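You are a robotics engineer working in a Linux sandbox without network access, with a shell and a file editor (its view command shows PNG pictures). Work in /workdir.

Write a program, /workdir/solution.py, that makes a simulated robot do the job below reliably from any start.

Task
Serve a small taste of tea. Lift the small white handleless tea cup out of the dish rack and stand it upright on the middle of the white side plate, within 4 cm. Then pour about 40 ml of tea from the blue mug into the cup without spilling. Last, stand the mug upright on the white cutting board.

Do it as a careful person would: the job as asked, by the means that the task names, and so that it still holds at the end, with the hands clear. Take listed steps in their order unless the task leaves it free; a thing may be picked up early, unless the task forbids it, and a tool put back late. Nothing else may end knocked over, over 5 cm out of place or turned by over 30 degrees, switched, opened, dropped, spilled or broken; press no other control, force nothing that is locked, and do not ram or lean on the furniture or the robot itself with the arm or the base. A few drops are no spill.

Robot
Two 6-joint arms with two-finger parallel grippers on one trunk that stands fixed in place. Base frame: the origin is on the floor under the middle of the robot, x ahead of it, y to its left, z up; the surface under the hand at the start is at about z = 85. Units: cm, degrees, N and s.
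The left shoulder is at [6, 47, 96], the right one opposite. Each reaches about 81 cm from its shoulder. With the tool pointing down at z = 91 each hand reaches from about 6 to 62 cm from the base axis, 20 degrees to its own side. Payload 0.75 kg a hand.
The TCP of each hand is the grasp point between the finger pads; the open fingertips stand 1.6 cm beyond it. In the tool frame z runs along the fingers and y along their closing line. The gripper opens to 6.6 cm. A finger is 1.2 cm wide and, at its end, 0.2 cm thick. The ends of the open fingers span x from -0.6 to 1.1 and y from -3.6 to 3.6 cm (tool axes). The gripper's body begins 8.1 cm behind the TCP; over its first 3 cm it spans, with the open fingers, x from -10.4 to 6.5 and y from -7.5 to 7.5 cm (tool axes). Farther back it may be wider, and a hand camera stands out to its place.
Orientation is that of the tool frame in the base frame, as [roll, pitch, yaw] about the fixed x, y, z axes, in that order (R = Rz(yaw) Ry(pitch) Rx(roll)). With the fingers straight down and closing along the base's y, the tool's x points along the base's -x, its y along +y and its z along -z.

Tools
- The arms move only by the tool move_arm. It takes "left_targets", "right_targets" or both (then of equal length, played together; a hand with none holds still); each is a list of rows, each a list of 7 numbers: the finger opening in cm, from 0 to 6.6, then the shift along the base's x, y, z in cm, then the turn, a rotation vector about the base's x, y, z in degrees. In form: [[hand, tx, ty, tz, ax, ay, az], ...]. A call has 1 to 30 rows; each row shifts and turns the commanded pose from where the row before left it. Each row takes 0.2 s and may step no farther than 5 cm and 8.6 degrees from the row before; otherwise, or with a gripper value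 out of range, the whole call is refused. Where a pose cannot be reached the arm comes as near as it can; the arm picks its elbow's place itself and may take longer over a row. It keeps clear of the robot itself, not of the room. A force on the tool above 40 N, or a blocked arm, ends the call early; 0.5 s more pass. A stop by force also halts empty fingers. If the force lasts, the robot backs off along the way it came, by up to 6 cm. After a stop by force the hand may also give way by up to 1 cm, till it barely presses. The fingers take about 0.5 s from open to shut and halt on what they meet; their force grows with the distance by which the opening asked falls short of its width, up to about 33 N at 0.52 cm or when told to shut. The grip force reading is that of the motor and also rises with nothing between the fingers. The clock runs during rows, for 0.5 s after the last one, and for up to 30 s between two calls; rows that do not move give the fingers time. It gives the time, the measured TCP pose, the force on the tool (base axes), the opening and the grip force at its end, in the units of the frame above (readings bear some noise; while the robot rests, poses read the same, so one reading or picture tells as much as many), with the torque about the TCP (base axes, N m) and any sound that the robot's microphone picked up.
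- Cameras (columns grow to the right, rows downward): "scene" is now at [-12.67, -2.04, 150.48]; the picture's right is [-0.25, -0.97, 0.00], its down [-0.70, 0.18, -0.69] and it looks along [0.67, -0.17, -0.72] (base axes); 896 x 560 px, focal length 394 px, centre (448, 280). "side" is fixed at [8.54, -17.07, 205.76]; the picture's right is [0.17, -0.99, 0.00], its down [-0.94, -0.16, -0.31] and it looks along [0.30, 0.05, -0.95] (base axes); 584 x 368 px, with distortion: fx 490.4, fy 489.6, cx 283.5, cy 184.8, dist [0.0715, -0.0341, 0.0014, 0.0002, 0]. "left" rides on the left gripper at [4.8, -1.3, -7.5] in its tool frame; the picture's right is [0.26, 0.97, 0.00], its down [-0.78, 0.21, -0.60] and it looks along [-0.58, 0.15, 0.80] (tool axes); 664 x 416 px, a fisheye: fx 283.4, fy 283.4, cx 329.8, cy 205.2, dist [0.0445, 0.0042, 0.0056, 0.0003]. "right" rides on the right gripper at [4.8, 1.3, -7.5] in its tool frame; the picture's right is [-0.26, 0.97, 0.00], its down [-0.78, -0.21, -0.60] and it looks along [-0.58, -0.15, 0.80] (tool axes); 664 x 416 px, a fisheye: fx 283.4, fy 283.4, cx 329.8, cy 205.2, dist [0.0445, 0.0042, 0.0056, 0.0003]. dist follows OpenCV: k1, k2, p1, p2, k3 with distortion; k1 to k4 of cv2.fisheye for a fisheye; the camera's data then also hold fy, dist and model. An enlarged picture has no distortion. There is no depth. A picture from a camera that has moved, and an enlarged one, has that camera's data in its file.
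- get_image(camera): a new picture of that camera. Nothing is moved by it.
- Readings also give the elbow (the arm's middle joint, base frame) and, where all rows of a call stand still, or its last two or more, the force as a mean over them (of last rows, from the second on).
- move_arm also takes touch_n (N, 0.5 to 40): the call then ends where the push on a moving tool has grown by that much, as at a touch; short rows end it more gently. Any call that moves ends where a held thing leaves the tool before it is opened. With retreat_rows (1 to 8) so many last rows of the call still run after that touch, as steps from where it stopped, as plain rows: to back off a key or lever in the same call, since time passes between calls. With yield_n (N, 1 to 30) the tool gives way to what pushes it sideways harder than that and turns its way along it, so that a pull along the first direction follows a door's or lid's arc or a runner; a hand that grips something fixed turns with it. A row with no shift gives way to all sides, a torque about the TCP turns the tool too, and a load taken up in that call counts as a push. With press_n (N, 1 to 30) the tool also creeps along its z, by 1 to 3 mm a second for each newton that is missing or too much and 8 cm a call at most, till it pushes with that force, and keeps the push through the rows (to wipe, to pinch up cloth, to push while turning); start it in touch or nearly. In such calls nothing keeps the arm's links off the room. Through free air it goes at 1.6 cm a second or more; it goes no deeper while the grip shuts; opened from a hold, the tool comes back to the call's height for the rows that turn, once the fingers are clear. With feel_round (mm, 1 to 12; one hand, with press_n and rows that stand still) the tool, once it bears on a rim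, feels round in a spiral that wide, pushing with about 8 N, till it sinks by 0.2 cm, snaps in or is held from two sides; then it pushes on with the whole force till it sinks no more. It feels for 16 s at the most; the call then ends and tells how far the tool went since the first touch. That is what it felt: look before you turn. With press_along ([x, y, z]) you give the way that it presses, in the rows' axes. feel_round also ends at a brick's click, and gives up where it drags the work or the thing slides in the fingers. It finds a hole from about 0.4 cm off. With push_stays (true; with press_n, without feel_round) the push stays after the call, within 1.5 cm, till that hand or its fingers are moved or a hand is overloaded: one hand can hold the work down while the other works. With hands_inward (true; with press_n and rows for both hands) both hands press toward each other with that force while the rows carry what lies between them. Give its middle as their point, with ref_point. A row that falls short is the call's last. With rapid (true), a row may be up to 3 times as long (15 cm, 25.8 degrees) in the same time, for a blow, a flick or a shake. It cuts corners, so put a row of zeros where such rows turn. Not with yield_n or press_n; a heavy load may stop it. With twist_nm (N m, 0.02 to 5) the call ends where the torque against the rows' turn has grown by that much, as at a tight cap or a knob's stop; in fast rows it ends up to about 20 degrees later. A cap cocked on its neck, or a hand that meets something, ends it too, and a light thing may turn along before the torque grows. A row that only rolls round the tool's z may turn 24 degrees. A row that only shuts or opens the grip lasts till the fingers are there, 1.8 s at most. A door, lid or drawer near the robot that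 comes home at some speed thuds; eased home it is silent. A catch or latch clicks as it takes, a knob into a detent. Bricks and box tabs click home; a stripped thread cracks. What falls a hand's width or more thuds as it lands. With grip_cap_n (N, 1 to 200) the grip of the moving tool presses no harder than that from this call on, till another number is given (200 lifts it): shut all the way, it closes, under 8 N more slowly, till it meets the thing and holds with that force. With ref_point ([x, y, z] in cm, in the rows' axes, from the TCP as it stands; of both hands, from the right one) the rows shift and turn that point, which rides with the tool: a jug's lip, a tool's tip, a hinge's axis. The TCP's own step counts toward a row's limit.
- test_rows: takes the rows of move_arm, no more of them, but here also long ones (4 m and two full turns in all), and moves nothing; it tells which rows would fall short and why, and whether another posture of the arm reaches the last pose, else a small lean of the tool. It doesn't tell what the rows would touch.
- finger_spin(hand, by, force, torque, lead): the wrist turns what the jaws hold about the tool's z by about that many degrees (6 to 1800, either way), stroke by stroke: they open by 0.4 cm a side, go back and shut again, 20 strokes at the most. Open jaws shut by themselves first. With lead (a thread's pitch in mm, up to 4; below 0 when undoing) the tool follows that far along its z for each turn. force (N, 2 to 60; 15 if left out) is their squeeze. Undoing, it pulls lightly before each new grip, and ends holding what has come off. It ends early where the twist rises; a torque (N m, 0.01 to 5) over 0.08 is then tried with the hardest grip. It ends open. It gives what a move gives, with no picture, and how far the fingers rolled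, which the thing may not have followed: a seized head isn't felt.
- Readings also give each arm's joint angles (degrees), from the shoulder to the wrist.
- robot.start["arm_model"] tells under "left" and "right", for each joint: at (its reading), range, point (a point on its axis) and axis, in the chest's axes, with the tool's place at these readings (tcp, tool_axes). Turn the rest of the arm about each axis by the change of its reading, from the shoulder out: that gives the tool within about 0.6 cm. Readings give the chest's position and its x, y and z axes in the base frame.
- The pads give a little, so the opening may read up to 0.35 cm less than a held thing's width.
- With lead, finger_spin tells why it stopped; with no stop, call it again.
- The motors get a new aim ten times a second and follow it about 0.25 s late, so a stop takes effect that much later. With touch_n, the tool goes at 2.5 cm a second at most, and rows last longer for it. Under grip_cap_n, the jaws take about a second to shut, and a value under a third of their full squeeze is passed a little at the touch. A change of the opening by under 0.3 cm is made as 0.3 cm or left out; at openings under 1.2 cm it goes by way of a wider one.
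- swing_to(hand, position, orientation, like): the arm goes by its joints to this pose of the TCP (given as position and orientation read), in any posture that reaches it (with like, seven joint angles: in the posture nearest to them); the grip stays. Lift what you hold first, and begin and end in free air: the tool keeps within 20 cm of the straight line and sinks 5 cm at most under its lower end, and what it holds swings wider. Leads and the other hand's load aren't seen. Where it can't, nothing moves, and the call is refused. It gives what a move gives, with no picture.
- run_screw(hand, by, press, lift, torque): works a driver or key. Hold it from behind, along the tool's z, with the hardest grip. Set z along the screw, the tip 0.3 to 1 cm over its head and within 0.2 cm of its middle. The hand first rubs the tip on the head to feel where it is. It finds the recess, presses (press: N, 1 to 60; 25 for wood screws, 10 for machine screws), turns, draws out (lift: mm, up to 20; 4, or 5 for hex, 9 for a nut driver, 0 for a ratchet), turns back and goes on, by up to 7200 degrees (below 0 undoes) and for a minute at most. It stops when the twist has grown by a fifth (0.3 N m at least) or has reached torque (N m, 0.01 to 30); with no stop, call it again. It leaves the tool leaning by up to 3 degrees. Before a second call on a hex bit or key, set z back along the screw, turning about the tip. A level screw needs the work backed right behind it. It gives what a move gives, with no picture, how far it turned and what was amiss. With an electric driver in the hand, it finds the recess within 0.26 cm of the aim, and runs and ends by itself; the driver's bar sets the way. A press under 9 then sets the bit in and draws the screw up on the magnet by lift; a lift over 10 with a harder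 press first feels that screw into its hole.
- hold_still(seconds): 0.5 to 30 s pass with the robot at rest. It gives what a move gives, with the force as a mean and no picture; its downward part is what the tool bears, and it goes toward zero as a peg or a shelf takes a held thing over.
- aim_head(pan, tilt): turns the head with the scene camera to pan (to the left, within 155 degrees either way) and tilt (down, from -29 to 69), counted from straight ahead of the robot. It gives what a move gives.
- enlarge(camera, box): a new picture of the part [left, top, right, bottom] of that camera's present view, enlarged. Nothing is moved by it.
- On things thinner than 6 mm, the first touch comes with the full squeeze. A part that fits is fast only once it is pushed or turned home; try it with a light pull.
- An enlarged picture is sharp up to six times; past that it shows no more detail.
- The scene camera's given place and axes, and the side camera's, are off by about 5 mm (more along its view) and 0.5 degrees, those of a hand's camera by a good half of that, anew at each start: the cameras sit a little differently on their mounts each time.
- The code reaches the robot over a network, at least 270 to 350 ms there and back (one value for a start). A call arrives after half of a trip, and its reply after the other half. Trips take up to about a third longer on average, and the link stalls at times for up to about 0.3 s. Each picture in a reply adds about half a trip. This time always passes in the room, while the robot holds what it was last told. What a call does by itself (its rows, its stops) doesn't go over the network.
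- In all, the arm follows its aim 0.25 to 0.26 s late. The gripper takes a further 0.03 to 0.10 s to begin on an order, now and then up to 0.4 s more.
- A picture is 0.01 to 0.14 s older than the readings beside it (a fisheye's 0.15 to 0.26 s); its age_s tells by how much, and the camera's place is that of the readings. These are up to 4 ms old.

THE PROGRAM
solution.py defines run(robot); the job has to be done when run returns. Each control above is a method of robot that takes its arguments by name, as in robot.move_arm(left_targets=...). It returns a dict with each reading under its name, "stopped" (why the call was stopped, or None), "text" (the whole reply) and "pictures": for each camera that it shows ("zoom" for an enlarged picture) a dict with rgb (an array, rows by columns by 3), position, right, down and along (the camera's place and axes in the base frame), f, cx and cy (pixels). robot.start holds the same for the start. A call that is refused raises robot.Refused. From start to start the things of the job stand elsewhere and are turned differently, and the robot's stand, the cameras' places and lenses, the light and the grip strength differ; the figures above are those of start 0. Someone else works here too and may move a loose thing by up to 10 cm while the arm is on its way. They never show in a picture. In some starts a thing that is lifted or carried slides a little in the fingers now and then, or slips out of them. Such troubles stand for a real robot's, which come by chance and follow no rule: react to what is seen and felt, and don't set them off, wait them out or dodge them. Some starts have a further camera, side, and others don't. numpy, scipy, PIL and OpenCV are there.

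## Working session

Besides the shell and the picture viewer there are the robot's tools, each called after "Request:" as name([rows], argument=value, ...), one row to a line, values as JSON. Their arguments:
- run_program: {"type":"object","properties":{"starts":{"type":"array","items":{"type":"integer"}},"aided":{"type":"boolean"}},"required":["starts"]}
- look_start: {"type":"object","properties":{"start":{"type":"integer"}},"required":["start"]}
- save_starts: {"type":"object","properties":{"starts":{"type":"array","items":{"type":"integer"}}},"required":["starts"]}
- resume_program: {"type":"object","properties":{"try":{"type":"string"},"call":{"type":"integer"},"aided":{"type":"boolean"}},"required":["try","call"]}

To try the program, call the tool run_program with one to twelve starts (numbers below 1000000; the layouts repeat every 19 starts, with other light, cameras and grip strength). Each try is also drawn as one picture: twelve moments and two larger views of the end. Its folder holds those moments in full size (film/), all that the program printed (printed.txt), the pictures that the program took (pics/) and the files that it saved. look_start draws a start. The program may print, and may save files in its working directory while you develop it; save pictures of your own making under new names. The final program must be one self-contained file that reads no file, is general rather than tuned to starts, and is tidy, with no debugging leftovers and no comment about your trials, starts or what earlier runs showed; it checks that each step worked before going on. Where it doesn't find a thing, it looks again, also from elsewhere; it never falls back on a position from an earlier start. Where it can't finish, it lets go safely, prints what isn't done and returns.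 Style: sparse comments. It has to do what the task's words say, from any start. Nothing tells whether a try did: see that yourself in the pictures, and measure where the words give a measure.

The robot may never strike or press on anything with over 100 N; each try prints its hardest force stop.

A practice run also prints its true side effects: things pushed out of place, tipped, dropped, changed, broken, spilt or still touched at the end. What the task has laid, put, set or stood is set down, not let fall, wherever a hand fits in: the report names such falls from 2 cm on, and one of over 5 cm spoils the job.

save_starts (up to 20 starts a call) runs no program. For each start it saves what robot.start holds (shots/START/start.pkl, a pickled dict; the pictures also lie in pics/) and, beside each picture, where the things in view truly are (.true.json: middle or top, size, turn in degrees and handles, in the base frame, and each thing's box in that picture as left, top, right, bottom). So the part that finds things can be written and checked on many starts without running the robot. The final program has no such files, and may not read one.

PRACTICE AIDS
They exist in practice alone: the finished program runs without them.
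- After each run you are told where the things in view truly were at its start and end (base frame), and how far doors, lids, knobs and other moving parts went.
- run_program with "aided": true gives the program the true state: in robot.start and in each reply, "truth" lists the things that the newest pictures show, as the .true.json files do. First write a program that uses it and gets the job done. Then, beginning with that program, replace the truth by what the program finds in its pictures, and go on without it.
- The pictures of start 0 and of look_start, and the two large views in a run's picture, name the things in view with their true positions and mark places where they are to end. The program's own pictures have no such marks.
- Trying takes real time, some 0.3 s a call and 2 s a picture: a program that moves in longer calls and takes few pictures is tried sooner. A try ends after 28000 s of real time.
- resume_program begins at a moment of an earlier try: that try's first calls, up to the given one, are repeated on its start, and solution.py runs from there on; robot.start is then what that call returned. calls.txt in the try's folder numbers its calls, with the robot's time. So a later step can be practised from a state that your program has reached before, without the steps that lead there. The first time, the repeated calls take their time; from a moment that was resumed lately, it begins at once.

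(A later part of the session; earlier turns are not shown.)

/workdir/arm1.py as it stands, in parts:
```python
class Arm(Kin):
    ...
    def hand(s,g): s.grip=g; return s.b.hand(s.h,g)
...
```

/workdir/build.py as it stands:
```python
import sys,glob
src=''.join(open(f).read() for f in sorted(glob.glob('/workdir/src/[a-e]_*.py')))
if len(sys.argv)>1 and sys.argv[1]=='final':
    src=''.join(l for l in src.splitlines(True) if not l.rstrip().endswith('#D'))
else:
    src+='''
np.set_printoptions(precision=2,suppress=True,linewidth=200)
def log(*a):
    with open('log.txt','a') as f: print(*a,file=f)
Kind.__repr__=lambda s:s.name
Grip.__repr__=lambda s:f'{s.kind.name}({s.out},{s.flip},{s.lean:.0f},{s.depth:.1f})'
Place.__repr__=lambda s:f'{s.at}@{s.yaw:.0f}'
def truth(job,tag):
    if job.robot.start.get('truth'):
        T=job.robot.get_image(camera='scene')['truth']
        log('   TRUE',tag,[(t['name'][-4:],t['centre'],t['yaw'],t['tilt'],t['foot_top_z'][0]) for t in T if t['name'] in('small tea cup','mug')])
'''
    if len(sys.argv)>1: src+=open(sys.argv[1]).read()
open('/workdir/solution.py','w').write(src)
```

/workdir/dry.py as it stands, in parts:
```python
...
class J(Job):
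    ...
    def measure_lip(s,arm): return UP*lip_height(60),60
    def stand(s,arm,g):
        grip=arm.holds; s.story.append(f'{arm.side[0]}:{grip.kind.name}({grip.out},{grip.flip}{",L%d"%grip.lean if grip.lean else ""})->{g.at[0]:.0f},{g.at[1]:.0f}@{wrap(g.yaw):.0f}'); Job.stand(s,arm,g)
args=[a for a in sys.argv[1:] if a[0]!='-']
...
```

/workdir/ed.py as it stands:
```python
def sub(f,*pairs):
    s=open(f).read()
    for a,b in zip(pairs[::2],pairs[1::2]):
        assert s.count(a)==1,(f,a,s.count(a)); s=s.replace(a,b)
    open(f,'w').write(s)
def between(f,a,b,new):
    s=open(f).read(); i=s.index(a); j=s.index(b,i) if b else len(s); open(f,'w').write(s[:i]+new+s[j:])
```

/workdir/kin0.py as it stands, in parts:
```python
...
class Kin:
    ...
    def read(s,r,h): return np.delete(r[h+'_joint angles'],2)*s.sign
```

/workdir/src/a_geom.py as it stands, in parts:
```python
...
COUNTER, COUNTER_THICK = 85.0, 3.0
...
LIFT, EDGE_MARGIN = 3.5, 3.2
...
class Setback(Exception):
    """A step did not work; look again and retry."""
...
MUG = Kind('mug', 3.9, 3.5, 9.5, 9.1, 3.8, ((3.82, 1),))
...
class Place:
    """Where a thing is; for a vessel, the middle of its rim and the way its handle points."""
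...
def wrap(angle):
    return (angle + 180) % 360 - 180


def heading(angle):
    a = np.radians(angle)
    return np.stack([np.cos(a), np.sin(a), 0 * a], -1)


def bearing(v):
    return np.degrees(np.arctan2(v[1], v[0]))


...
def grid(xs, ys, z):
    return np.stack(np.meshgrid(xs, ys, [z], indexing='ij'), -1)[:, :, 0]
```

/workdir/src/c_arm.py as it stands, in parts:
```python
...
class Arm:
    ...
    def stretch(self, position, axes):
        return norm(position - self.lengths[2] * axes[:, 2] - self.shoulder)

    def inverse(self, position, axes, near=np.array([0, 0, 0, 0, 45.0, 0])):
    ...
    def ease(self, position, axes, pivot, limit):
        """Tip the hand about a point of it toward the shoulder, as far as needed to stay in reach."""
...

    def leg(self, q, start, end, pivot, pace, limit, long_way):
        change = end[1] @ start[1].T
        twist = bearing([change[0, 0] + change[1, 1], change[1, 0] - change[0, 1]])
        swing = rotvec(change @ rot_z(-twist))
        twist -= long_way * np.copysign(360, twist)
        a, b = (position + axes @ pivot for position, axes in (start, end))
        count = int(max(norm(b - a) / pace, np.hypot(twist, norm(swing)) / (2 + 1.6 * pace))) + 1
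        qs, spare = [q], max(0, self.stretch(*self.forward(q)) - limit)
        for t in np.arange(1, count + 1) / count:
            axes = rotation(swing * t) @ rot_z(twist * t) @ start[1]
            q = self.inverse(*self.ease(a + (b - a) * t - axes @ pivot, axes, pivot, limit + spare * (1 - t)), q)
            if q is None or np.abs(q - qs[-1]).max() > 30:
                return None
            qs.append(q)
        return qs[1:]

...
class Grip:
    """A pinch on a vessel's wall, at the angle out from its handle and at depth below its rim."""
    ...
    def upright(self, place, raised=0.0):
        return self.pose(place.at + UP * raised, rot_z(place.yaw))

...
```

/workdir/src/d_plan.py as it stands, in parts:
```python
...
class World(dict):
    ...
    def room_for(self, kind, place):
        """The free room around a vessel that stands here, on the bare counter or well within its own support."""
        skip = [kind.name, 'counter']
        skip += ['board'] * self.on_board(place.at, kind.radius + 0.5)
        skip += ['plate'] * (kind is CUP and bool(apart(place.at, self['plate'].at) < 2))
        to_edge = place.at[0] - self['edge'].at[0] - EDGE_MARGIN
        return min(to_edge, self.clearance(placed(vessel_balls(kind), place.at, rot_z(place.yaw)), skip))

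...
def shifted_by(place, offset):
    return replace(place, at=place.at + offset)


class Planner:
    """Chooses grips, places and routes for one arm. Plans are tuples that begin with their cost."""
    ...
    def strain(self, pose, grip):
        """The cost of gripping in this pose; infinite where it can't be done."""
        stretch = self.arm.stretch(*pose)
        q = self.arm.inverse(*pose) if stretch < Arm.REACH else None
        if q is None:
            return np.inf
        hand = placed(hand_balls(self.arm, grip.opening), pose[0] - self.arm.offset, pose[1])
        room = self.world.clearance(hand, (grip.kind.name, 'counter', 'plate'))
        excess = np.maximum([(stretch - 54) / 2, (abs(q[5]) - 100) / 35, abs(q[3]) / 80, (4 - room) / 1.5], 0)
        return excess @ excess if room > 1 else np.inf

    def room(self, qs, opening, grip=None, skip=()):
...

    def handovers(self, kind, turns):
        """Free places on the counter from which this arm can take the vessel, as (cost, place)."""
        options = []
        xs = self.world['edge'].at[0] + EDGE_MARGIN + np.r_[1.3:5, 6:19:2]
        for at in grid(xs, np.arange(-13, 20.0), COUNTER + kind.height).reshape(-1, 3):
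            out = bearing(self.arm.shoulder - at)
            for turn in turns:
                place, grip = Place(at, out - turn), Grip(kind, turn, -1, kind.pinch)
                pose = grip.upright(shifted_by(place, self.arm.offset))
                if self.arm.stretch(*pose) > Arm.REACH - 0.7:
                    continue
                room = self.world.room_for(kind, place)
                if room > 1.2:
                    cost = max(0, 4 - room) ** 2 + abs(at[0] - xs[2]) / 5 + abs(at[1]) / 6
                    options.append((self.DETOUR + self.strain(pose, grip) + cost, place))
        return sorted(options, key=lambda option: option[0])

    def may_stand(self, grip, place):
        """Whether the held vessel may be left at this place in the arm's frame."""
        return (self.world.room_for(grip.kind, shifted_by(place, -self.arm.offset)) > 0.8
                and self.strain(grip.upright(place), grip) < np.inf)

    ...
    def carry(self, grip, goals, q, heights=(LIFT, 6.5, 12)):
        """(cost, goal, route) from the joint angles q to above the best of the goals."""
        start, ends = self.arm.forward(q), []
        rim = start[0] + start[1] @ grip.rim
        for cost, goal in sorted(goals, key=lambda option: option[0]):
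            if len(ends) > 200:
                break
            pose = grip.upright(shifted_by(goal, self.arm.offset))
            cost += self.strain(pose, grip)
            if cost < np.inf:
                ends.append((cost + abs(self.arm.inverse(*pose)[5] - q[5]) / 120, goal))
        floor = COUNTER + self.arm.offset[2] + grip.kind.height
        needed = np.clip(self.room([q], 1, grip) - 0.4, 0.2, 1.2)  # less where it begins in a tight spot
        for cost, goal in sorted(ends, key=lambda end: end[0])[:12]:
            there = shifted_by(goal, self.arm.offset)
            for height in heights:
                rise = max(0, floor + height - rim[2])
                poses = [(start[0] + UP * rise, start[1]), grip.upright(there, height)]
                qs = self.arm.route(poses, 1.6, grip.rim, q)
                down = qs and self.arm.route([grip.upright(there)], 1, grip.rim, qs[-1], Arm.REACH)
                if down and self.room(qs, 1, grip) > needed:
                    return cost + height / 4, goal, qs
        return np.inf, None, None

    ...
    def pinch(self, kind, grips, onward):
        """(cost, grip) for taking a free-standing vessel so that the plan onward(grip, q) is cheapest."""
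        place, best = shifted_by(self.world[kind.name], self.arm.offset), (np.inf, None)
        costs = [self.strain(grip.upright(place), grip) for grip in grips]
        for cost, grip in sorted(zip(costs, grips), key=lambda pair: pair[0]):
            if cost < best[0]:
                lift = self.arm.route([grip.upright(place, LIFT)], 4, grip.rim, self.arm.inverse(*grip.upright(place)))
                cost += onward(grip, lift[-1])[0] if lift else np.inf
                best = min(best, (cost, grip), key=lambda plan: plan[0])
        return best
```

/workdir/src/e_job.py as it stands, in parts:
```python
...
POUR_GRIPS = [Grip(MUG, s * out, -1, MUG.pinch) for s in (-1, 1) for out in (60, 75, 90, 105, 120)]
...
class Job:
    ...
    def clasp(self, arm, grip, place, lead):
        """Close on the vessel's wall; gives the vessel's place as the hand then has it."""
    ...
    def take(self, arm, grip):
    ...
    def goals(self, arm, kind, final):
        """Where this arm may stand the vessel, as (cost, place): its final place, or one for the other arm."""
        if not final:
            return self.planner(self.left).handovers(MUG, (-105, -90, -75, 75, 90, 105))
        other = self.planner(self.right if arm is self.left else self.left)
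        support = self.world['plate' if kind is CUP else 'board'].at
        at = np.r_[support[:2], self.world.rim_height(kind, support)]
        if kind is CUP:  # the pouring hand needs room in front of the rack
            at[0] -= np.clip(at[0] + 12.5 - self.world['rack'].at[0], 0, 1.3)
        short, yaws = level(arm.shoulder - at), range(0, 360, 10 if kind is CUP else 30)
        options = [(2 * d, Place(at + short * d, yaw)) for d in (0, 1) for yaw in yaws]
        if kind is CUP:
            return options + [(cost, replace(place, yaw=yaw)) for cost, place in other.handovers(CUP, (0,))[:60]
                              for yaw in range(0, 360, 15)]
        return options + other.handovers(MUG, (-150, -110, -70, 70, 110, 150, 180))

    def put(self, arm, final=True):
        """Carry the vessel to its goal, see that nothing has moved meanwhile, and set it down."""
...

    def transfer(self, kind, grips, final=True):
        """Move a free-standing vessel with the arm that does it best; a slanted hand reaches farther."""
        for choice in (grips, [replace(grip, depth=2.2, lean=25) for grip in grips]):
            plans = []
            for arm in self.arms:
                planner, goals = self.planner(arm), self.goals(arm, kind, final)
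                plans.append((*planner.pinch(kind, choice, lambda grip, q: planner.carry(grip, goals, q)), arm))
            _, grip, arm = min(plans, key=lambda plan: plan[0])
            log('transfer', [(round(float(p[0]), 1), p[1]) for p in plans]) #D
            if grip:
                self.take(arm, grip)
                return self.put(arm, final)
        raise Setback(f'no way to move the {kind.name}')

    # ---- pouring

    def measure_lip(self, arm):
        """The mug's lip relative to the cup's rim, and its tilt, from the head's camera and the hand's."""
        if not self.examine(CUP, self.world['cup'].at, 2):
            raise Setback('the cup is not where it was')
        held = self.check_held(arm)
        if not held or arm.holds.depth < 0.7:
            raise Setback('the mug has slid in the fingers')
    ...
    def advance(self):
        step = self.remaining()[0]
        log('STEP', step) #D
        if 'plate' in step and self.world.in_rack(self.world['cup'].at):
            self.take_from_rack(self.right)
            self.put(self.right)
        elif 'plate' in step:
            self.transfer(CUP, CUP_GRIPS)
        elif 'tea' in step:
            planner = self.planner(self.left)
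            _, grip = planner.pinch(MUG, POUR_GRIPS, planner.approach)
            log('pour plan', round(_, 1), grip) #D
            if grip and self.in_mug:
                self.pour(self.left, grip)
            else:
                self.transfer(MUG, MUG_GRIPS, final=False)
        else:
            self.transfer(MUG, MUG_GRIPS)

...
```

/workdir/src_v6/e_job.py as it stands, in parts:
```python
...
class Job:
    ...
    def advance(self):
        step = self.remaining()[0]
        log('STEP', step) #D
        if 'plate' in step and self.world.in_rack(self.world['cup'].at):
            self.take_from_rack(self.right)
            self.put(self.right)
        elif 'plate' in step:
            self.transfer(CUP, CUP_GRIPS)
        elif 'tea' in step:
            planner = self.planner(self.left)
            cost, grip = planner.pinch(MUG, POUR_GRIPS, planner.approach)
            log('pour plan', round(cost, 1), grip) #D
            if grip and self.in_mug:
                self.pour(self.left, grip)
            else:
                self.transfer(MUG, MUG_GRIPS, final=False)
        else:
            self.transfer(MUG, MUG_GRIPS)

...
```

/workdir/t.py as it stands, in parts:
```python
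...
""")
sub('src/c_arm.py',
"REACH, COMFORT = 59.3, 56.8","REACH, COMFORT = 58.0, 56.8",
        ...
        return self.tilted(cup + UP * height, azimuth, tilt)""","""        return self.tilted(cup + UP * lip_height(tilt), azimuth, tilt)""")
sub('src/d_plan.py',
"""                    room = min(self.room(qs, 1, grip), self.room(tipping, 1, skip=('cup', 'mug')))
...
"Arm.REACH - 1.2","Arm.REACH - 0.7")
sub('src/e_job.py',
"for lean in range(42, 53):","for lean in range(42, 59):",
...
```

```bash
cd /workdir; cat > /tmp/p3.py <<'E'
from ed import *
between('src/d_plan.py','    def handovers(self, kind, turns):','    def may_stand','''    def handovers(self, kind, turns):
        """Free places from which this arm can take the vessel, as (cost, place); dear if only with a slanted hand."""
        options = []
        xs = self.world['edge'].at[0] + EDGE_MARGIN + np.r_[1.3:5, 6:15:2]
        for at in grid(xs, np.r_[-18:14, 14:38:3], COUNTER + kind.height).reshape(-1, 3):
            out = bearing(self.arm.shoulder - at)
            for turn in turns:
                place, grip = Place(at, out - turn), Grip(kind, turn, -1, kind.pinch)
                pose = grip.upright(shifted_by(place, self.arm.offset))
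                excess = self.arm.stretch(*pose) - Arm.REACH + 0.5
                if excess < 6 and (room := self.world.room_for(kind, place)) > 1.2:
                    cost = max(0, 4 - room) ** 2 + abs(at[0] - xs[2]) / 5 + abs(at[1]) / 6
                    cost += self.strain(pose, grip) if excess < 0 else self.DETOUR + 2 * excess
                    options.append((self.DETOUR + cost, place))
        return sorted(options, key=lambda option: option[0])

''')
between('src/e_job.py','    def transfer(self','    # ---- pouring','''    def transfer(self, kind, grips, final=True):
        """Move a free-standing vessel with the arm that does it best; a slanted hand reaches farther."""
        plans, aims = [], [self.goals(arm, kind, final) for arm in self.arms]
        for choice in (grips, [replace(grip, depth=2.2, lean=25) for grip in grips]):
            for arm, goals in zip(self.arms, aims):
                planner = self.planner(arm)
                plans.append((*planner.pinch(kind, choice, lambda grip, q: planner.carry(grip, goals, q)), arm))
            cost, grip, arm = min(plans, key=lambda plan: plan[0])
            log('transfer', [(round(float(p[0]), 1), p[1]) for p in plans]) #D
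            if cost < 2 * Planner.DETOUR:
                break
        if not grip:
            raise Setback(f'no way to move the {kind.name}')
        self.take(arm, grip)
        self.put(arm, final)

''')
E
PYTHONPATH=. python3 /tmp/p3.py && python3 build.py && (timeout 550 python3 dry.py -j7 0 0 0 0 0 0 16 16 16 3 3 2 2 12 > /tmp/a.txt 2>&1 & timeout 550 python3 dry.py -j6 -mplate 0 1 2 3 0 0 10 10 16 17 > /tmp/b.txt 2>&1; wait; cat /tmp/a.txt /tmp/b.txt | sed -E 's/rows.*\) ([0-9]+s)/\1/' | cut -c1-300)
```

```text
0 r:cup(132,1,L42)->35,9@20 r:mug(-126,-1)->32,-7@-169 l:mug(-148,1,L25)->34,27@-138 l:mug(-60,-1)->34,27@-138 l:mug(-60,-1)->34,27@-138 l:mug(-60,-1)->34,27@-138 l:mug(-60,-1)->34,27@-138 l:mug(-60,-1)->34,27@-138 50s ['the tea in the cup', 'the mug on the board']
0 r:cup(132,1,L42)->36,9@20 r:mug(-148,-1)->32,-7@-155 l:mug(-90,-1)->31,-5@170 r:mug(148,-1)->39,-40@120 11s 
0 r:cup(132,1,L42)->35,9@20 r:mug(-148,-1)->31,-6@-154 l:mug(-90,-1)->31,-6@168 r:mug(-170,-1)->38,-40@120 11s 
0 r:cup(132,1,L42)->36,9@20 r:mug(-82,1)->31,-5@-156 l:mug(-90,-1)->31,-6@171 r:mug(170,-1)->39,-40@120 12s 
0 r:cup(132,1,L42)->34,9@20 r:mug(-126,-1)->30,-6@-169 l:mug(-75,-1)->31,-6@169 r:mug(170,-1)->37,-40@120 12s 
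0 r:cup(132,1,L42)->34,9@20 r:mug(-126,-1)->30,-6@-171 l:mug(-75,-1)->32,-6@169 r:mug(170,-1)->38,-40@120 12s 
16 r:cup(132,1,L42)->36,12@20 r:mug(-60,1)->32,-5@-154 l:mug(-90,-1)->32,-5@167 r:mug(-170,-1)->37,-33@120 12s 
16 r:cup(132,1,L43)->36,11@20 r:mug(148,-1)->33,-5@-152 l:mug(-90,-1)->32,-5@168 r:mug(-170,-1)->38,-34@120 12s 
16 r:cup(132,1,L42)->35,11@10 r:mug(-170,-1)->32,-6@-154 l:mug(-90,-1)->32,-5@169 r:mug(-170,-1)->37,-34@120 11s 
3 r:cup(132,1,L42)->36,11@20 r:mug(82,1)->33,-5@26 l:mug(90,-1)->33,-5@29 r:mug(-82,-1)->42,-44@-30 10s 
3 r:cup(132,1,L42)->36,12@20 r:mug(104,1)->32,-4@28 l:mug(90,-1)->33,-4@28 r:mug(-82,-1)->41,-43@-30 11s 
2 r:cup(132,1,L42)->38,13@20 r:mug(148,-1)->32,-4@-167 l:mug(-75,-1)->32,-5@168 r:mug(60,1)->40,-45@120 10s 
2 r:cup(132,1,L42)->38,12@20 r:mug(148,-1)->33,-4@-168 l:mug(-75,-1)->33,-5@168 r:mug(60,1)->41,-45@120 10s 
12 r:cup(132,1,L42)->40,11@20 r:mug(-60,-1)->33,-5@13 l:mug(105,-1)->33,-4@-13 r:mug(-60,-1)->36,-38@-60 12s 
0 [plate>38,5@19] r:cup(132,1,L42)->38,4@10 r:mug(-148,-1)->32,-10@-156 l:mug(-170,1,L25)->34,24@-131 l:mug(-60,-1)->34,24@-131 l:mug(-60,-1)->34,24@-131 l:mug(-60,-1)->34,24@-131 l:mug(-60,-1)->34,24@-131 l:mug(-60,-1)->34,24@-131 52s ['the tea in the cup', 'the mug on the board']
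1 [plate>34,15@15] r:cup(132,1,L42)->32,14@30 r:mug(82,-1)->32,-4@-166 l:mug(-75,-1)->32,-3@168 r:mug(60,1)->36,-31@150 10s 
2 [plate>38,5@-20] r:cup(132,1,L42)->40,4@10 r:mug(148,-1)->31,-8@-172 l:mug(-148,1,L25)->34,23@-147 l:mug(-60,-1)->34,23@-147 l:mug(-60,-1)->34,23@-147 l:mug(-60,-1)->34,23@-147 l:mug(-60,-1)->34,23@-147 l:mug(-60,-1)->34,23@-147 53s ['the tea in the cup', 'the mug on the board']
3 [plate>41,3@13] r:cup(132,1,L42)->39,2@10 r:mug(60,1)->31,-11@-170 l:mug(-148,1,L25)->34,19@-149 SETBACK no way to carry the mug [('pour', 1251), ('put', 1137), ('convey', 1035)] 15s ['the mug on the board']
0 [plate>40,8@-17] r:cup(132,1,L42)->40,8@10 r:mug(-82,1)->32,-5@-170 l:mug(-75,-1)->31,-5@170 r:mug(170,-1)->39,-39@120 14s 
0 [plate>41,9@19] r:cup(132,1,L42)->40,8@10 r:mug(-82,1)->32,-6@-168 l:mug(-75,-1)->31,-6@168 r:mug(148,-1)->39,-40@120 13s 
10 [plate>38,5@-18] r:cup(132,1,L42)->38,5@10 r:mug(82,1)->31,-9@9 l:mug(-170,-1,L25)->34,23@33 l:mug(-60,1)->34,23@33 l:mug(-60,1)->34,23@33 l:mug(-60,1)->34,23@33 l:mug(-60,1)->34,23@33 l:mug(-60,1)->34,23@33 47s ['the tea in the cup', 'the mug on the board']
10 [plate>37,8@10] r:cup(132,1,L45)->38,8@10 r:mug(82,1)->31,-5@9 l:mug(105,-1)->31,-7@-12 r:mug(-82,-1)->42,-41@-60 11s 
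16 [plate>40,10@1] r:cup(132,1,L42)->40,8@10 r:mug(-170,-1)->32,-6@-169 l:mug(-75,-1)->32,-6@169 r:mug(-170,-1)->37,-35@120 12s 
17 [plate>44,30@-4] r:cup(132,1,L42)->33,1@15 l:cup(60,1)->40,30@50 r:mug(170,1)->33,0@46 l:mug(90,-1)->33,-0@89 r:mug(126,1)->40,-36@60 19s 
```

```bash
cd /workdir; cat > /tmp/p4.py <<'E'
from ed import *
between('src/d_plan.py','    def handovers(self, kind, turns):','    def may_stand','''    def handovers(self, kind, turns):
        """Free places on the counter from which this arm can take the vessel, as (cost, place)."""
        options = []
        xs = self.world['edge'].at[0] + EDGE_MARGIN + np.r_[1.3:5, 6:17:2]
        for at in grid(xs, np.arange(-14, 20.0), COUNTER + kind.height).reshape(-1, 3):
            out = bearing(self.arm.shoulder - at)
            for turn in turns:
                place, grip = Place(at, out - turn), Grip(kind, turn, -1, kind.pinch)
                pose = grip.upright(shifted_by(place, self.arm.offset))
                if self.arm.stretch(*pose) < Arm.REACH + 1.8 and (room := self.world.room_for(kind, place)) > 1.2:
                    cost = max(0, 4 - room) ** 2 + abs(at[0] - xs[2]) / 5 + abs(at[1]) / 6
                    options.append((self.DETOUR + self.strain(pose, grip) + cost, place))
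        return sorted(options, key=lambda option: option[0])

''')
old=open('src_v8/e_job.py').read()
between('src/e_job.py','    def transfer(self','    # ---- pouring',old[old.index('    def transfer(self'):old.index('    # ---- pouring')])
sub('src/d_plan.py',
"""        q = self.arm.inverse(*pose) if stretch < Arm.REACH else None
""","""        q = self.arm.posture(pose) if stretch < Arm.REACH + (0 if grip.lean else 3) else None
""",
"""        return excess @ excess if room > 1 else np.inf
""","""        return excess @ excess + 4 * max(0, stretch + 0.7 - Arm.REACH) if room > 1 else np.inf
""",
"abs(self.arm.inverse(*pose)[5] - q[5])","abs(self.arm.posture(pose)[5] - q[5])",
"self.arm.inverse(*grip.upright(place)))","self.arm.posture(grip.upright(place)))")
sub('src/c_arm.py','''    def leg(self,''','''    def posture(self, pose):
        return self.inverse(*self.ease(*pose, np.zeros(3), self.REACH))

    def leg(self,''')
E
PYTHONPATH=. python3 /tmp/p4.py && python3 build.py && (timeout 550 python3 dry.py -j7 0 0 0 0 0 0 16 16 16 3 3 2 2 12 > /tmp/a.txt 2>&1 & timeout 550 python3 dry.py -j6 -mplate 0 1 2 3 0 0 10 10 16 17 > /tmp/b.txt 2>&1; wait; cat /tmp/a.txt /tmp/b.txt | sed -E 's/rows.*\) ([0-9]+s)/\1/' | cut -c1-300)
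```

```text
0 r:cup(132,1,L42)->35,9@20 r:mug(-126,-1)->31,-6@-169 l:mug(-75,-1)->31,-7@169 r:mug(170,-1)->39,-40@120 8s 
0 r:cup(132,1,L42)->36,9@20 r:mug(-148,-1)->32,-7@-155 l:mug(-90,-1)->31,-5@170 r:mug(148,-1)->39,-40@120 10s 
0 r:cup(132,1,L42)->35,9@20 r:mug(-148,-1)->31,-6@-154 l:mug(-90,-1)->31,-6@168 r:mug(-170,-1)->38,-40@120 10s 
0 r:cup(132,1,L42)->36,9@20 r:mug(-82,1)->31,-5@-156 l:mug(-90,-1)->31,-6@171 r:mug(170,-1)->39,-40@120 9s 
0 r:cup(132,1,L42)->34,9@20 r:mug(-126,-1)->30,-6@-169 l:mug(-75,-1)->31,-6@169 r:mug(170,-1)->37,-40@120 10s 
0 r:cup(132,1,L42)->34,9@20 r:mug(-148,-1)->31,-7@-155 l:mug(-90,-1)->31,-5@171 r:mug(170,-1)->38,-40@120 9s 
16 r:cup(132,1,L42)->36,12@20 l:mug(-60,-1)->32,-5@167 r:mug(-170,-1)->37,-33@120 7s 
16 r:cup(132,1,L43)->36,11@20 l:mug(-60,-1)->32,-5@168 r:mug(-170,-1)->38,-34@120 6s 
16 r:cup(132,1,L42)->35,11@10 l:mug(-60,-1)->32,-5@169 r:mug(-170,-1)->37,-34@120 7s 
3 r:cup(132,1,L42)->36,11@20 r:mug(82,1)->33,-5@26 l:mug(90,-1)->33,-5@29 r:mug(-82,-1)->42,-44@-30 11s 
3 r:cup(132,1,L42)->36,12@20 r:mug(104,1)->32,-4@28 l:mug(90,-1)->33,-4@28 r:mug(-82,-1)->41,-43@-30 11s 
2 r:cup(132,1,L42)->38,13@20 r:mug(148,-1)->32,-4@-167 l:mug(-75,-1)->32,-5@168 r:mug(60,1)->40,-45@120 11s 
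2 r:cup(132,1,L42)->38,12@20 r:mug(148,-1)->33,-4@-168 l:mug(-75,-1)->33,-5@168 r:mug(60,1)->41,-45@120 11s 
12 r:cup(132,1,L42)->40,11@20 r:mug(-60,-1)->33,-5@13 l:mug(105,-1)->33,-4@-13 r:mug(-60,-1)->36,-38@-60 13s 
0 [plate>38,5@19] r:cup(132,1,L42)->38,4@10 r:mug(-126,-1)->31,-9@-171 l:mug(-75,-1)->31,-8@167 r:mug(148,-1)->38,-40@120 7s 
1 [plate>34,15@15] r:cup(132,1,L42)->32,14@30 l:mug(-60,-1)->32,-3@168 r:mug(60,1)->36,-31@150 7s 
2 [plate>38,5@-20] r:cup(132,1,L42)->40,4@10 r:mug(148,-1)->31,-8@-172 l:mug(-75,-1)->31,-8@169 r:mug(-60,1)->41,-46@120 8s 
3 [plate>41,3@13] r:cup(132,1,L42)->39,2@10 r:mug(-170,-1)->30,-9@-140 SETBACK no way to carry the mug [('pour', 1250), ('put', 1138), ('convey', 1036)] 4s ['the mug on the board']
0 [plate>40,8@-17] r:cup(132,1,L42)->40,8@10 r:mug(-82,1)->32,-5@-170 l:mug(-75,-1)->31,-5@170 r:mug(170,-1)->39,-39@120 12s 
0 [plate>41,9@19] r:cup(132,1,L42)->40,8@10 r:mug(-82,1)->32,-6@-168 l:mug(-75,-1)->31,-6@168 r:mug(148,-1)->39,-40@120 12s 
10 [plate>38,5@-18] r:cup(132,1,L42)->38,5@10 r:mug(82,1)->30,-8@8 l:mug(105,-1)->31,-8@-11 r:mug(60,1)->41,-41@-60 7s 
10 [plate>37,8@10] r:cup(132,1,L45)->38,8@10 r:mug(82,1)->32,-6@10 l:mug(105,-1)->30,-6@-10 r:mug(-82,-1)->42,-41@-60 8s 
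16 [plate>40,10@1] r:cup(132,1,L42)->40,8@10 l:mug(-60,-1)->32,-6@169 r:mug(-170,-1)->37,-35@120 7s 
17 [plate>44,30@-4] r:cup(132,1,L42)->33,1@15 l:cup(60,1)->40,30@50 r:mug(170,1)->33,0@46 l:mug(90,-1)->33,-0@89 r:mug(126,1)->40,-36@60 21s 
```

```bash
cd /workdir; python3 - <<'E'
from ed import *
sub('dry.py',"""->{g.at[0]:.0f},{g.at[1]:.0f}@{wrap(g.yaw):.0f}');""","""->{g.at[0]:.0f},{g.at[1]:.0f}@{wrap(g.yaw):.0f}/{arm.stretch(*grip.upright(g)):.1f}');""",
"    def stand(s,arm,g):","""    def clasp(s,arm,grip,place,lead):
        s.story.append(f'<{arm.stretch(*grip.upright(place)):.1f}>'); return Job.clasp(s,arm,grip,place,lead)
    def stand(s,arm,g):""")
E
(timeout 550 python3 dry.py 0 1 2 3 4 5 6 7 8 9 > /tmp/a.txt 2>&1 & timeout 550 python3 dry.py 10 11 12 13 14 15 16 17 18 > /tmp/b.txt 2>&1; wait; cat /tmp/a.txt /tmp/b.txt | sed -E 's/rows.*\) ([0-9]+s)/\1/' | cut -c1-300)
```

```text
0 <53.9> r:cup(132,1,L42)->35,9@20/51.3 <47.0> r:mug(-148,-1)->32,-6@-154/54.0 <57.1> l:mug(-90,-1)->30,-6@169/57.4 <49.4> r:mug(148,-1)->38,-40@120/35.8 10s 
1 <57.0> r:cup(132,1,L42)->37,15@30/56.8 <59.9> l:mug(-60,-1)->34,-2@169/54.6 <51.3> r:mug(60,1)->37,-31@150/35.0 8s 
2 <53.9> r:cup(132,1,L42)->38,12@20/54.8 <40.2> r:mug(148,-1)->32,-4@-153/54.3 <55.8> l:mug(-90,-1)->32,-4@168/56.6 <49.1> r:mug(60,1)->40,-46@120/34.7 11s 
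3 <53.9> r:cup(132,1,L42)->36,11@20/53.6 <52.3> r:mug(82,1)->32,-5@27/54.1 <56.6> l:mug(90,-1)->32,-5@28/56.6 <50.6> r:mug(-82,-1)->42,-44@-30/37.7 11s 
4 <57.1> r:cup(132,1,L42)->43,5@60/55.0 <54.8> l:cup(60,-1)->36,24@70/37.6 <55.5> l:mug(-120,-1)->34,1@-50/54.4 <53.8> r:mug(-82,1)->40,-37@-90/36.0 9s 
5 <57.1> r:cup(132,1,L42)->32,6@-30/54.7 <48.5> l:cup(210,-1)->35,21@-10/39.9 <56.8> l:mug(120,-1)->34,0@60/54.7 <53.5> r:mug(-148,-1)->38,-40@0/33.3 13s 
6 <57.0> r:cup(132,1,L42)->36,15@30/56.8 <53.7> r:mug(-60,1)->32,-2@-137/53.5 <54.1> l:mug(-105,-1)->32,-1@-50/56.7 <53.2> r:mug(-126,1)->41,-42@-90/36.4 13s 
7 <57.1> r:cup(132,1,L42)->34,0@15/42.8 <54.0> l:cup(150,-1)->38,18@30/43.4 <46.2> r:mug(170,1)->34,0@30/53.7 <52.9> l:mug(90,-1)->34,0@30/52.9 <53.8> r:mug(170,1)->41,-34@0/37.4 16s 
8 <57.1> r:cup(132,1,L42)->32,5@15/46.8 <50.5> l:cup(180,-1)->35,23@30/38.8 <57.9> l:mug(-120,-1)->34,1@-50/54.4 <53.8> r:mug(-82,1)->47,-40@-90/41.5 11s 
9 <57.0> r:cup(132,1,L42)->38,15@30/57.8 <50.3> r:mug(-60,1)->34,-1@-135/54.7 <53.8> l:mug(-90,-1)->32,0@-49/56.7 <54.0> r:mug(-126,1)->40,-41@-90/35.3 11s 
10 <57.1> r:cup(132,1,L42)->37,14@30/55.9 <51.3> r:mug(126,1)->32,-3@28/53.2 <54.9> l:mug(90,-1)->32,-3@29/54.9 <52.2> r:mug(-82,-1)->42,-41@-30/37.9 12s 
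11 <57.1> r:cup(132,1,L42)->32,11@0/53.8 <44.4> l:cup(180,-1)->37,25@20/39.0 <53.4> l:mug(-60,-1)->34,0@170/52.9 <53.5> r:mug(104,-1)->35,-34@120/32.3 13s 
12 <57.1> r:cup(132,1,L42)->39,11@20/54.5 <53.0> r:mug(-60,-1)->32,-4@12/51.8 <55.8> l:mug(105,-1)->32,-4@-12/56.1 <50.4> r:mug(-60,-1)->36,-39@-60/32.7 12s 
13 <57.0> r:cup(132,1,L42)->32,4@-15/50.0 <50.1> l:cup(180,-1)->39,19@0/43.3 <49.0> r:mug(82,-1)->34,0@-165/53.7 <52.9> l:mug(-75,-1)->32,3@-48/55.0 <55.0> r:mug(-60,-1)->38,-34@-90/35.1 17s 
14 <53.9> r:cup(132,1,L42)->34,0@15/42.8 <54.0> l:cup(150,-1)->37,18@30/42.6 <38.2> r:mug(82,-1)->34,0@-165/53.6 <52.9> l:mug(-75,-1)->34,0@170/53.3 <52.9> r:mug(60,1)->41,-47@120/34.8 17s 
15 <57.9> r:cup(132,1,L51)->34,2@-45/54.0 <53.5> l:cup(240,-1)->37,22@-30/40.8 <52.4> r:mug(60,1)->34,0@-165/53.0 <53.0> l:mug(-60,-1)->34,0@170/52.9 <53.5> r:mug(104,-1)->40,-36@120/35.9 17s 
16 <57.0> r:cup(132,1,L42)->36,11@20/53.5 <59.4> l:mug(-60,-1)->32,-5@168/56.7 <53.6> r:mug(-170,-1)->37,-34@120/38.6 6s 
17 <57.1> r:cup(132,1,L42)->34,1@15/43.6 <53.1> l:cup(150,-1)->39,25@40/39.8 <45.7> r:mug(148,1)->34,0@45/54.0 <54.0> l:mug(120,-1)->34,0@60/54.7 <53.4> r:mug(148,1)->40,-36@30/35.9 18s 
18 <57.1> r:cup(132,1,L42)->38,14@30/56.7 <51.6> r:mug(126,1)->32,-3@28/53.2 <54.9> l:mug(90,-1)->32,-3@29/54.9 <51.0> r:mug(-104,-1)->44,-39@-30/38.7 12s 
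```

```bash
cd /workdir; python3 - <<'E'
from ed import *
sub('src/d_plan.py',"excess @ excess + 4 * max(0, stretch + 0.7 - Arm.REACH)","excess @ excess + self.DETOUR * max(0, stretch - Arm.REACH)",
'''"""The cost of gripping in this pose; infinite where it can't be done."""''','''"""The cost of gripping in this pose: high where the hand must tip to reach, infinite where it can't."""''',
"pose = grip.upright(shifted_by(place, self.arm.offset))\n                if self.arm.stretch(*pose) < Arm.REACH + 1.8 and (room := self.world.room_for(kind, place)) > 1.2:\n                    cost = max(0, 4 - room) ** 2 + abs(at[0] - xs[2]) / 5 + abs(at[1]) / 6\n",
"pose = grip.upright(shifted_by(place, self.arm.offset - 0.7 * heading(out)))\n                if self.arm.stretch(*pose) < Arm.REACH + 2.5 and (room := self.world.room_for(kind, place)) > 1.2:\n                    cost = max(0, 4 - room) ** 2 + abs(at[0] - xs[2]) / 5 + abs(at[1]) / 6\n")
sub('src/e_job.py',"""            _, grip = planner.pinch(MUG, POUR_GRIPS, planner.approach)
            log('pour plan', round(_, 1), grip) #D
            if grip and self.in_mug:
""","""            cost, grip = planner.pinch(MUG, POUR_GRIPS, planner.approach)
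            log('pour plan', round(cost, 1), grip) #D
            if grip and self.in_mug and all(cost < detour for detour, _ in self.goals(self.left, MUG, False)):
""")
E
python3 build.py; (timeout 550 python3 dry.py 0 1 2 3 4 5 6 8 9 10 12 16 > /tmp/a.txt 2>&1 & timeout 550 python3 dry.py -j6 -mplate 0 1 2 3 0 0 10 10 16 17 > /tmp/b.txt 2>&1; wait; cat /tmp/a.txt /tmp/b.txt | sed -E 's/rows.*\) ([0-9]+s)/\1/' | cut -c1-300)
```

```text
0 <53.9> r:cup(132,1,L42)->35,9@20/51.3 <47.0> r:mug(-148,-1)->32,-6@-154/54.0 <57.1> l:mug(-90,-1)->32,-6@168/57.8 <49.9> r:mug(148,-1)->38,-40@120/35.8 11s 
1 <57.0> r:cup(132,1,L42)->38,15@30/57.8 <53.7> r:mug(82,-1)->32,-1@-166/52.3 <53.2> l:mug(-75,-1)->32,-1@170/53.6 <51.6> r:mug(60,1)->37,-31@150/35.0 15s 
2 <53.9> r:cup(132,1,L42)->38,12@20/54.8 <40.2> r:mug(148,-1)->32,-4@-153/54.3 <55.8> l:mug(-90,-1)->32,-4@168/56.6 <49.1> r:mug(60,1)->40,-46@120/34.7 13s 
3 <53.9> r:cup(132,1,L42)->36,11@20/53.6 <52.3> r:mug(82,1)->32,-5@27/54.1 <56.6> l:mug(90,-1)->32,-5@28/56.6 <50.6> r:mug(-82,-1)->42,-44@-30/37.7 13s 
4 <57.1> r:cup(132,1,L42)->43,5@60/55.0 <54.8> l:cup(60,-1)->36,24@70/37.6 <55.5> l:mug(-120,-1)->34,1@-50/54.4 <53.8> r:mug(-82,1)->40,-37@-90/36.0 12s 
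5 <57.1> r:cup(132,1,L42)->32,6@-30/54.7 <48.5> l:cup(210,-1)->35,21@-10/39.9 <56.8> l:mug(120,-1)->34,0@60/54.7 <53.5> r:mug(-148,-1)->38,-40@0/33.3 14s 
6 <57.0> r:cup(132,1,L42)->36,15@30/56.8 <53.7> r:mug(-60,1)->32,-2@-137/53.5 <54.1> l:mug(-105,-1)->32,-1@-50/56.7 <53.2> r:mug(-126,1)->41,-42@-90/36.4 14s 
8 <57.1> r:cup(132,1,L42)->32,6@0/49.4 <48.1> l:cup(90,1)->35,23@20/37.3 <57.9> l:mug(-120,-1)->34,1@-50/54.4 <53.8> r:mug(-82,1)->47,-40@-90/41.5 14s 
9 <57.0> r:cup(132,1,L42)->38,15@30/57.8 <50.3> r:mug(-60,1)->34,-1@-135/54.7 <53.8> l:mug(-90,-1)->32,0@-49/56.7 <54.0> r:mug(-126,1)->40,-41@-90/35.3 14s 
10 <57.1> r:cup(132,1,L42)->37,14@30/55.9 <51.3> r:mug(126,1)->32,-3@28/53.2 <54.9> l:mug(90,-1)->32,-3@29/54.9 <52.2> r:mug(-82,-1)->42,-41@-30/37.9 14s 
12 <57.1> r:cup(132,1,L42)->39,11@20/54.5 <53.0> r:mug(-60,-1)->32,-4@12/51.8 <55.8> l:mug(105,-1)->32,-4@-12/56.1 <50.4> r:mug(-60,-1)->36,-39@-60/32.7 15s 
16 <57.0> r:cup(132,1,L42)->36,11@20/53.5 <51.7> r:mug(148,-1)->32,-5@-153/53.5 <56.6> l:mug(-90,-1)->32,-4@169/56.1 <53.9> r:mug(-170,-1)->37,-34@120/38.6 15s 
0 [plate>38,5@19] <54.6> r:cup(132,1,L42)->38,4@10/49.9 <47.5> r:mug(-126,-1)->31,-9@-171/50.7 <58.8> l:mug(-75,-1)->31,-8@167/59.1 <46.7> r:mug(148,-1)->38,-40@120/35.7 9s 
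1 [plate>34,15@15] <57.4> r:cup(132,1,L42)->32,14@30/54.9 <53.5> r:mug(82,-1)->32,-4@-166/50.1 <55.0> l:mug(-75,-1)->32,-3@168/55.4 <49.4> r:mug(60,1)->36,-31@150/34.8 15s 
2 [plate>38,5@-20] <54.3> r:cup(132,1,L42)->40,4@10/49.8 <40.9> r:mug(148,-1)->31,-8@-172/49.4 <58.7> l:mug(-75,-1)->31,-8@169/58.9 <50.9> r:mug(-60,1)->41,-46@120/40.8 9s 
3 [plate>41,3@13] <53.3> r:cup(132,1,L42)->39,2@10/47.5 <51.1> r:mug(-170,-1)->30,-9@-140/51.2 <59.7> l:mug(-104,-1)->34,18@-120/39.6 <40.7> l:mug(-60,-1)->34,18@-120/40.7 <40.7> l:mug(-60,-1)->34,18@-120/40.7 <40.7> l:mug(-60,-1)->34,18@-120/40.7 <40.7> l:mug(-60,-1)->34,18@-120/40.7 <40.7> l:mug(-
0 [plate>40,8@-17] <55.0> r:cup(132,1,L42)->40,8@10/53.1 <49.8> r:mug(-82,1)->32,-5@-170/54.2 <56.4> l:mug(-75,-1)->31,-5@170/56.6 <52.7> r:mug(170,-1)->39,-39@120/37.7 14s 
0 [plate>41,9@19] <54.1> r:cup(132,1,L42)->40,8@10/52.2 <49.0> r:mug(-82,1)->32,-6@-168/53.0 <56.7> l:mug(-75,-1)->31,-6@168/56.9 <50.2> r:mug(148,-1)->39,-40@120/36.3 15s 
10 [plate>38,5@-18] <57.4> r:cup(132,1,L42)->38,5@10/50.0 <53.5> r:mug(82,1)->30,-8@8/51.7 <58.5> l:mug(105,-1)->31,-8@-11/58.7 <52.1> r:mug(60,1)->41,-41@-60/42.8 9s 
10 [plate>37,8@10] <57.9> r:cup(132,1,L45)->38,8@10/52.2 <54.0> r:mug(82,1)->31,-5@9/53.8 <56.3> l:mug(105,-1)->31,-7@-12/57.8 <47.5> r:mug(-82,-1)->42,-41@-60/37.4 11s 
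16 [plate>40,10@1] <56.0> r:cup(132,1,L42)->40,8@10/52.8 <53.6> r:mug(-82,1)->31,-4@-139/52.7 <55.1> l:mug(-105,-1)->31,-4@171/56.4 <53.9> r:mug(-170,-1)->37,-35@120/38.3 16s 
17 [plate>44,30@-4] <57.7> r:cup(132,1,L42)->33,1@15/44.6 <53.0> l:cup(60,1)->40,30@50/38.7 <45.5> r:mug(170,1)->33,0@46/53.4 <52.9> l:mug(90,-1)->33,-0@89/54.5 <53.5> r:mug(126,1)->40,-36@60/35.6 24s 
```

```bash
cd /workdir; python3 - <<'E'
from ed import *
sub('src/e_job.py',"""        if not final:
            return self.planner(self.left).handovers(MUG, (-105, -90, -75, 75, 90, 105))
""","""        if not final:  # the mug comes to the cup from the right
            options = self.planner(self.left).handovers(MUG, (-105, -90, -75, 75, 90, 105))
            return [(cost, place) for cost, place in options if place.at[1] < self.world['cup'].at[1]]
""")
E
cat > t_refuge.py <<'E'

# harness: pretend slides at chosen checks, and force the over-reach pour pinch
_check=Job.check_held; N={'cup':0,'mug':0}; FAKE={'cup':(3,7),'mug':(9,)}
def check_held(self,arm):
    got=_check(self,arm)
    import sys
    if got and sys._getframe(1).f_code.co_name=='convey' and sys._getframe(2).f_code.co_name!='retreat':
        k=arm.holds.kind.name; N[k]+=1
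        if N[k]+1 in FAKE[k]:
            truth(self,'FAKE'); raise Setback('fake slide')
    return got
Job.check_held=check_held
_stand=Job.stand
def stand(self,arm,place):
    _stand(self,arm,place); truth(self,'stood')
Job.stand=stand
E
python3 build.py t_refuge.py; for s in 1057 1058 1059 1060 1061 1062 1063 1064 1065 1066 1067 1068 1069 1070 1071 1072 1073 1074 1075; do echo -n "$s:$((s%19)) "; done
```

```text
1057:12 1058:13 1059:14 1060:15 1061:16 1062:17 1063:18 1064:0 1065:1 1066:2 1067:3 1068:4 1069:5 1070:6 1071:7 1072:8 1073:9 1074:10 1075:11 
```

Request:
run_program(starts=[1049,1050,1056,1045], aided=true)

```text
start 1049: the program ran to its end; ended at 464 s after 299 calls; force stops 0; side effects: none; picture: runs/058_start1049/film.png
truly, at the start (base frame, cm): small tea cup middle [58.0, -2.8, 93.2], turned -90.0 degrees; side plate top [35.9, 23.6, 85.6], turned 72.0 degrees; mug middle [33.6, -1.6, 89.7], turned -42.0 degrees; board top [40.5, -36.7, 86.1], turned -3.0 degrees; beaded rice bowl middle [62.1, -11.3, 123.6], turned -60.0 degrees; plastic board middle [40.5, -36.7, 85.5], turned -3.0 degrees; dish rack middle [63.0, 0.8, 106.0], turned -90.0 degrees; beaded rice bowl middle [60.3, -12.8, 92.8], turned -90.0 degrees; side plate middle [35.9, 23.6, 86.0], turned 72.0 degrees; cream soup bowl middle [60.2, 6.5, 97.8], turned -90.0 degrees; cream soup bowl middle [60.2, 6.4, 96.4], turned -90.0 degrees; cream soup bowl middle [60.2, 6.5, 95.1], turned -90.0 degrees
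truly, at the end (base frame, cm): small tea cup middle [36.7, 22.2, 89.1], turned -50.0 degrees; side plate top [35.9, 23.6, 85.6], turned 72.0 degrees; mug middle [41.9, -35.8, 90.8], turned 18.0 degrees; board top [40.5, -36.7, 86.1], turned -3.0 degrees; plastic board middle [40.5, -36.7, 85.5], turned -3.0 degrees; side plate middle [35.9, 23.6, 86.0], turned 72.0 degrees; scrubbing brush middle [63.0, -52.7, 89.2], turned -90.0 degrees
truly, parts that move: rice cooker heat dial turns from 210 (shut) to 0 (open) degrees: 210 at the start, 210 to 210 on the way, 210 at the end; left store cupboard door turns from 0 (shut) to 108 (open) degrees: 0 at the start, 0 to 0 on the way, 0 at the end
Setback: fake slide
Setback: the cup is not where it was
Setback: fake slide
Setback: fake slide
Done: about 37 ml in the cup.

start 1050: the program ran to its end; ended at 434 s after 271 calls; force stops 0; side effects: none; picture: runs/058_start1050/film.png
truly, at the start (base frame, cm): small tea cup middle [58.0, -2.8, 93.2], turned -90.0 degrees; side plate top [34.7, 20.8, 85.6], turned 79.0 degrees; mug middle [36.2, -3.8, 89.7], turned -47.0 degrees; board top [38.0, -40.1, 86.1], turned -108.0 degrees; beaded rice bowl middle [62.1, -11.3, 123.6], turned -60.0 degrees; dish rack middle [63.0, 0.8, 106.0], turned -90.0 degrees; side plate middle [34.7, 20.8, 86.0], turned 79.0 degrees; beaded rice bowl middle [60.3, -12.8, 92.8], turned -90.0 degrees; plastic board middle [38.0, -40.1, 85.5], turned -108.0 degrees; cream soup bowl middle [60.2, 6.5, 97.8], turned -90.0 degrees; cream soup bowl middle [60.2, 6.4, 96.4], turned -90.0 degrees
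truly, at the end (base frame, cm): small tea cup middle [34.6, 20.3, 89.1], turned -92.0 degrees; side plate top [34.7, 20.8, 85.6], turned 79.0 degrees; mug middle [39.6, -40.0, 90.8], turned 3.0 degrees; board top [38.0, -40.1, 86.1], turned -108.0 degrees; plastic board middle [38.0, -40.1, 85.5], turned -108.0 degrees; side plate middle [34.7, 20.8, 86.0], turned 79.0 degrees; scrubbing brush middle [63.0, -52.7, 89.2], turned -90.0 degrees
truly, parts that move: rice cooker heat dial turns from 210 (shut) to 0 (open) degrees: 210 at the start, 210 to 210 on the way, 210 at the end; left store cupboard door turns from 0 (shut) to 108 (open) degrees: 0 at the start, 0 to 0 on the way, 0 at the end
Setback: the cup has shifted
Setback: fake slide
Setback: fake slide
Done: about 41 ml in the cup.

start 1056: the program ran to its end; ended at 551 s after 346 calls; force stops 0; side effects: none; picture: runs/058_start1056/film.png
truly, at the start (base frame, cm): small tea cup middle [58.0, -2.8, 93.2], turned -90.0 degrees; side plate top [37.2, 24.9, 85.6], turned 154.0 degrees; mug middle [34.2, 2.6, 89.7], turned 149.0 degrees; board top [34.7, -33.7, 86.1], turned 86.0 degrees; beaded rice bowl middle [62.1, -11.3, 123.6], turned -60.0 degrees; side plate middle [37.2, 24.9, 86.0], turned 154.0 degrees; dish rack middle [63.0, 0.7, 106.0], turned -90.0 degrees; plastic board middle [34.7, -33.7, 85.5], turned 86.0 degrees; beaded rice bowl middle [60.3, -12.8, 92.8], turned -90.0 degrees; cream soup bowl middle [60.2, 6.5, 97.8], turned -90.0 degrees; cream soup bowl middle [60.2, 6.4, 96.4], turned -90.0 degrees; cream soup bowl middle [60.2, 6.5, 95.1], turned -90.0 degrees; cream soup bowl middle [60.3, 6.5, 93.7], turned -90.0 degrees
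truly, at the end (base frame, cm): small tea cup middle [37.4, 27.0, 89.1], turned -36.0 degrees; side plate top [37.6, 25.8, 85.6], turned 153.0 degrees; mug middle [33.0, -34.6, 90.8], turned -177.0 degrees; board top [34.7, -33.7, 86.1], turned 86.0 degrees; plastic board middle [34.7, -33.7, 85.5], turned 86.0 degrees; side plate middle [37.6, 25.8, 86.0], turned 153.0 degrees; scrubbing brush middle [63.0, -52.7, 89.2], turned -90.0 degrees
truly, parts that move: rice cooker heat dial turns from 210 (shut) to 0 (open) degrees: 210 at the start, 210 to 210 on the way, 210 at the end; left store cupboard door turns from 0 (shut) to 108 (open) degrees: 0 at the start, 0 to 0 on the way, 0 at the end
Setback: the cup has slid in the fingers
Setback: fake slide
Setback: the mug has slid in the fingers
Setback: fake slide
Done: about 40 ml in the cup.

start 1045: the program ran to its end; ended at 424 s after 260 calls; force stops 0; side effects: none; picture: runs/058_start1045/film.png
truly, at the start (base frame, cm): small tea cup middle [58.0, -7.8, 93.2], turned -90.0 degrees; side plate top [35.0, 9.1, 85.6], turned 176.0 degrees; mug middle [32.2, -12.5, 89.7], turned 132.0 degrees; board top [38.1, -39.7, 86.1], turned -94.0 degrees; beaded rice bowl middle [62.1, -16.3, 123.6], turned -60.0 degrees; dish rack middle [63.0, -4.2, 106.0], turned -90.0 degrees; plastic board middle [38.1, -39.7, 85.5], turned -94.0 degrees; beaded rice bowl middle [60.3, -17.8, 92.8], turned -90.0 degrees; cream soup bowl middle [60.2, 1.5, 97.8], turned -90.0 degrees; cream soup bowl middle [60.2, 1.4, 96.4], turned -90.0 degrees; side plate middle [35.0, 9.1, 86.0], turned 176.0 degrees; cream soup bowl middle [60.2, 1.5, 95.1], turned -90.0 degrees; cream soup bowl middle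 [60.3, 1.5, 93.7], turned -90.0 degrees
truly, at the end (base frame, cm): small tea cup middle [35.0, 8.6, 89.1], turned -50.0 degrees; side plate top [35.0, 9.1, 85.6], turned 176.0 degrees; mug middle [36.6, -37.4, 90.8], turned 112.0 degrees; board top [38.1, -39.7, 86.1], turned -94.0 degrees; plastic board middle [38.1, -39.7, 85.5], turned -94.0 degrees
truly, parts that move: rice cooker heat dial turns from 210 (shut) to 0 (open) degrees: 210 at the start, 210 to 210 on the way, 210 at the end; left store cupboard door turns from 0 (shut) to 108 (open) degrees: 0 at the start, 0 to 0 on the way, 0 at the end
Setback: the mug has slid in the fingers
Setback: fake slide
Done: about 40 ml in the cup.
```

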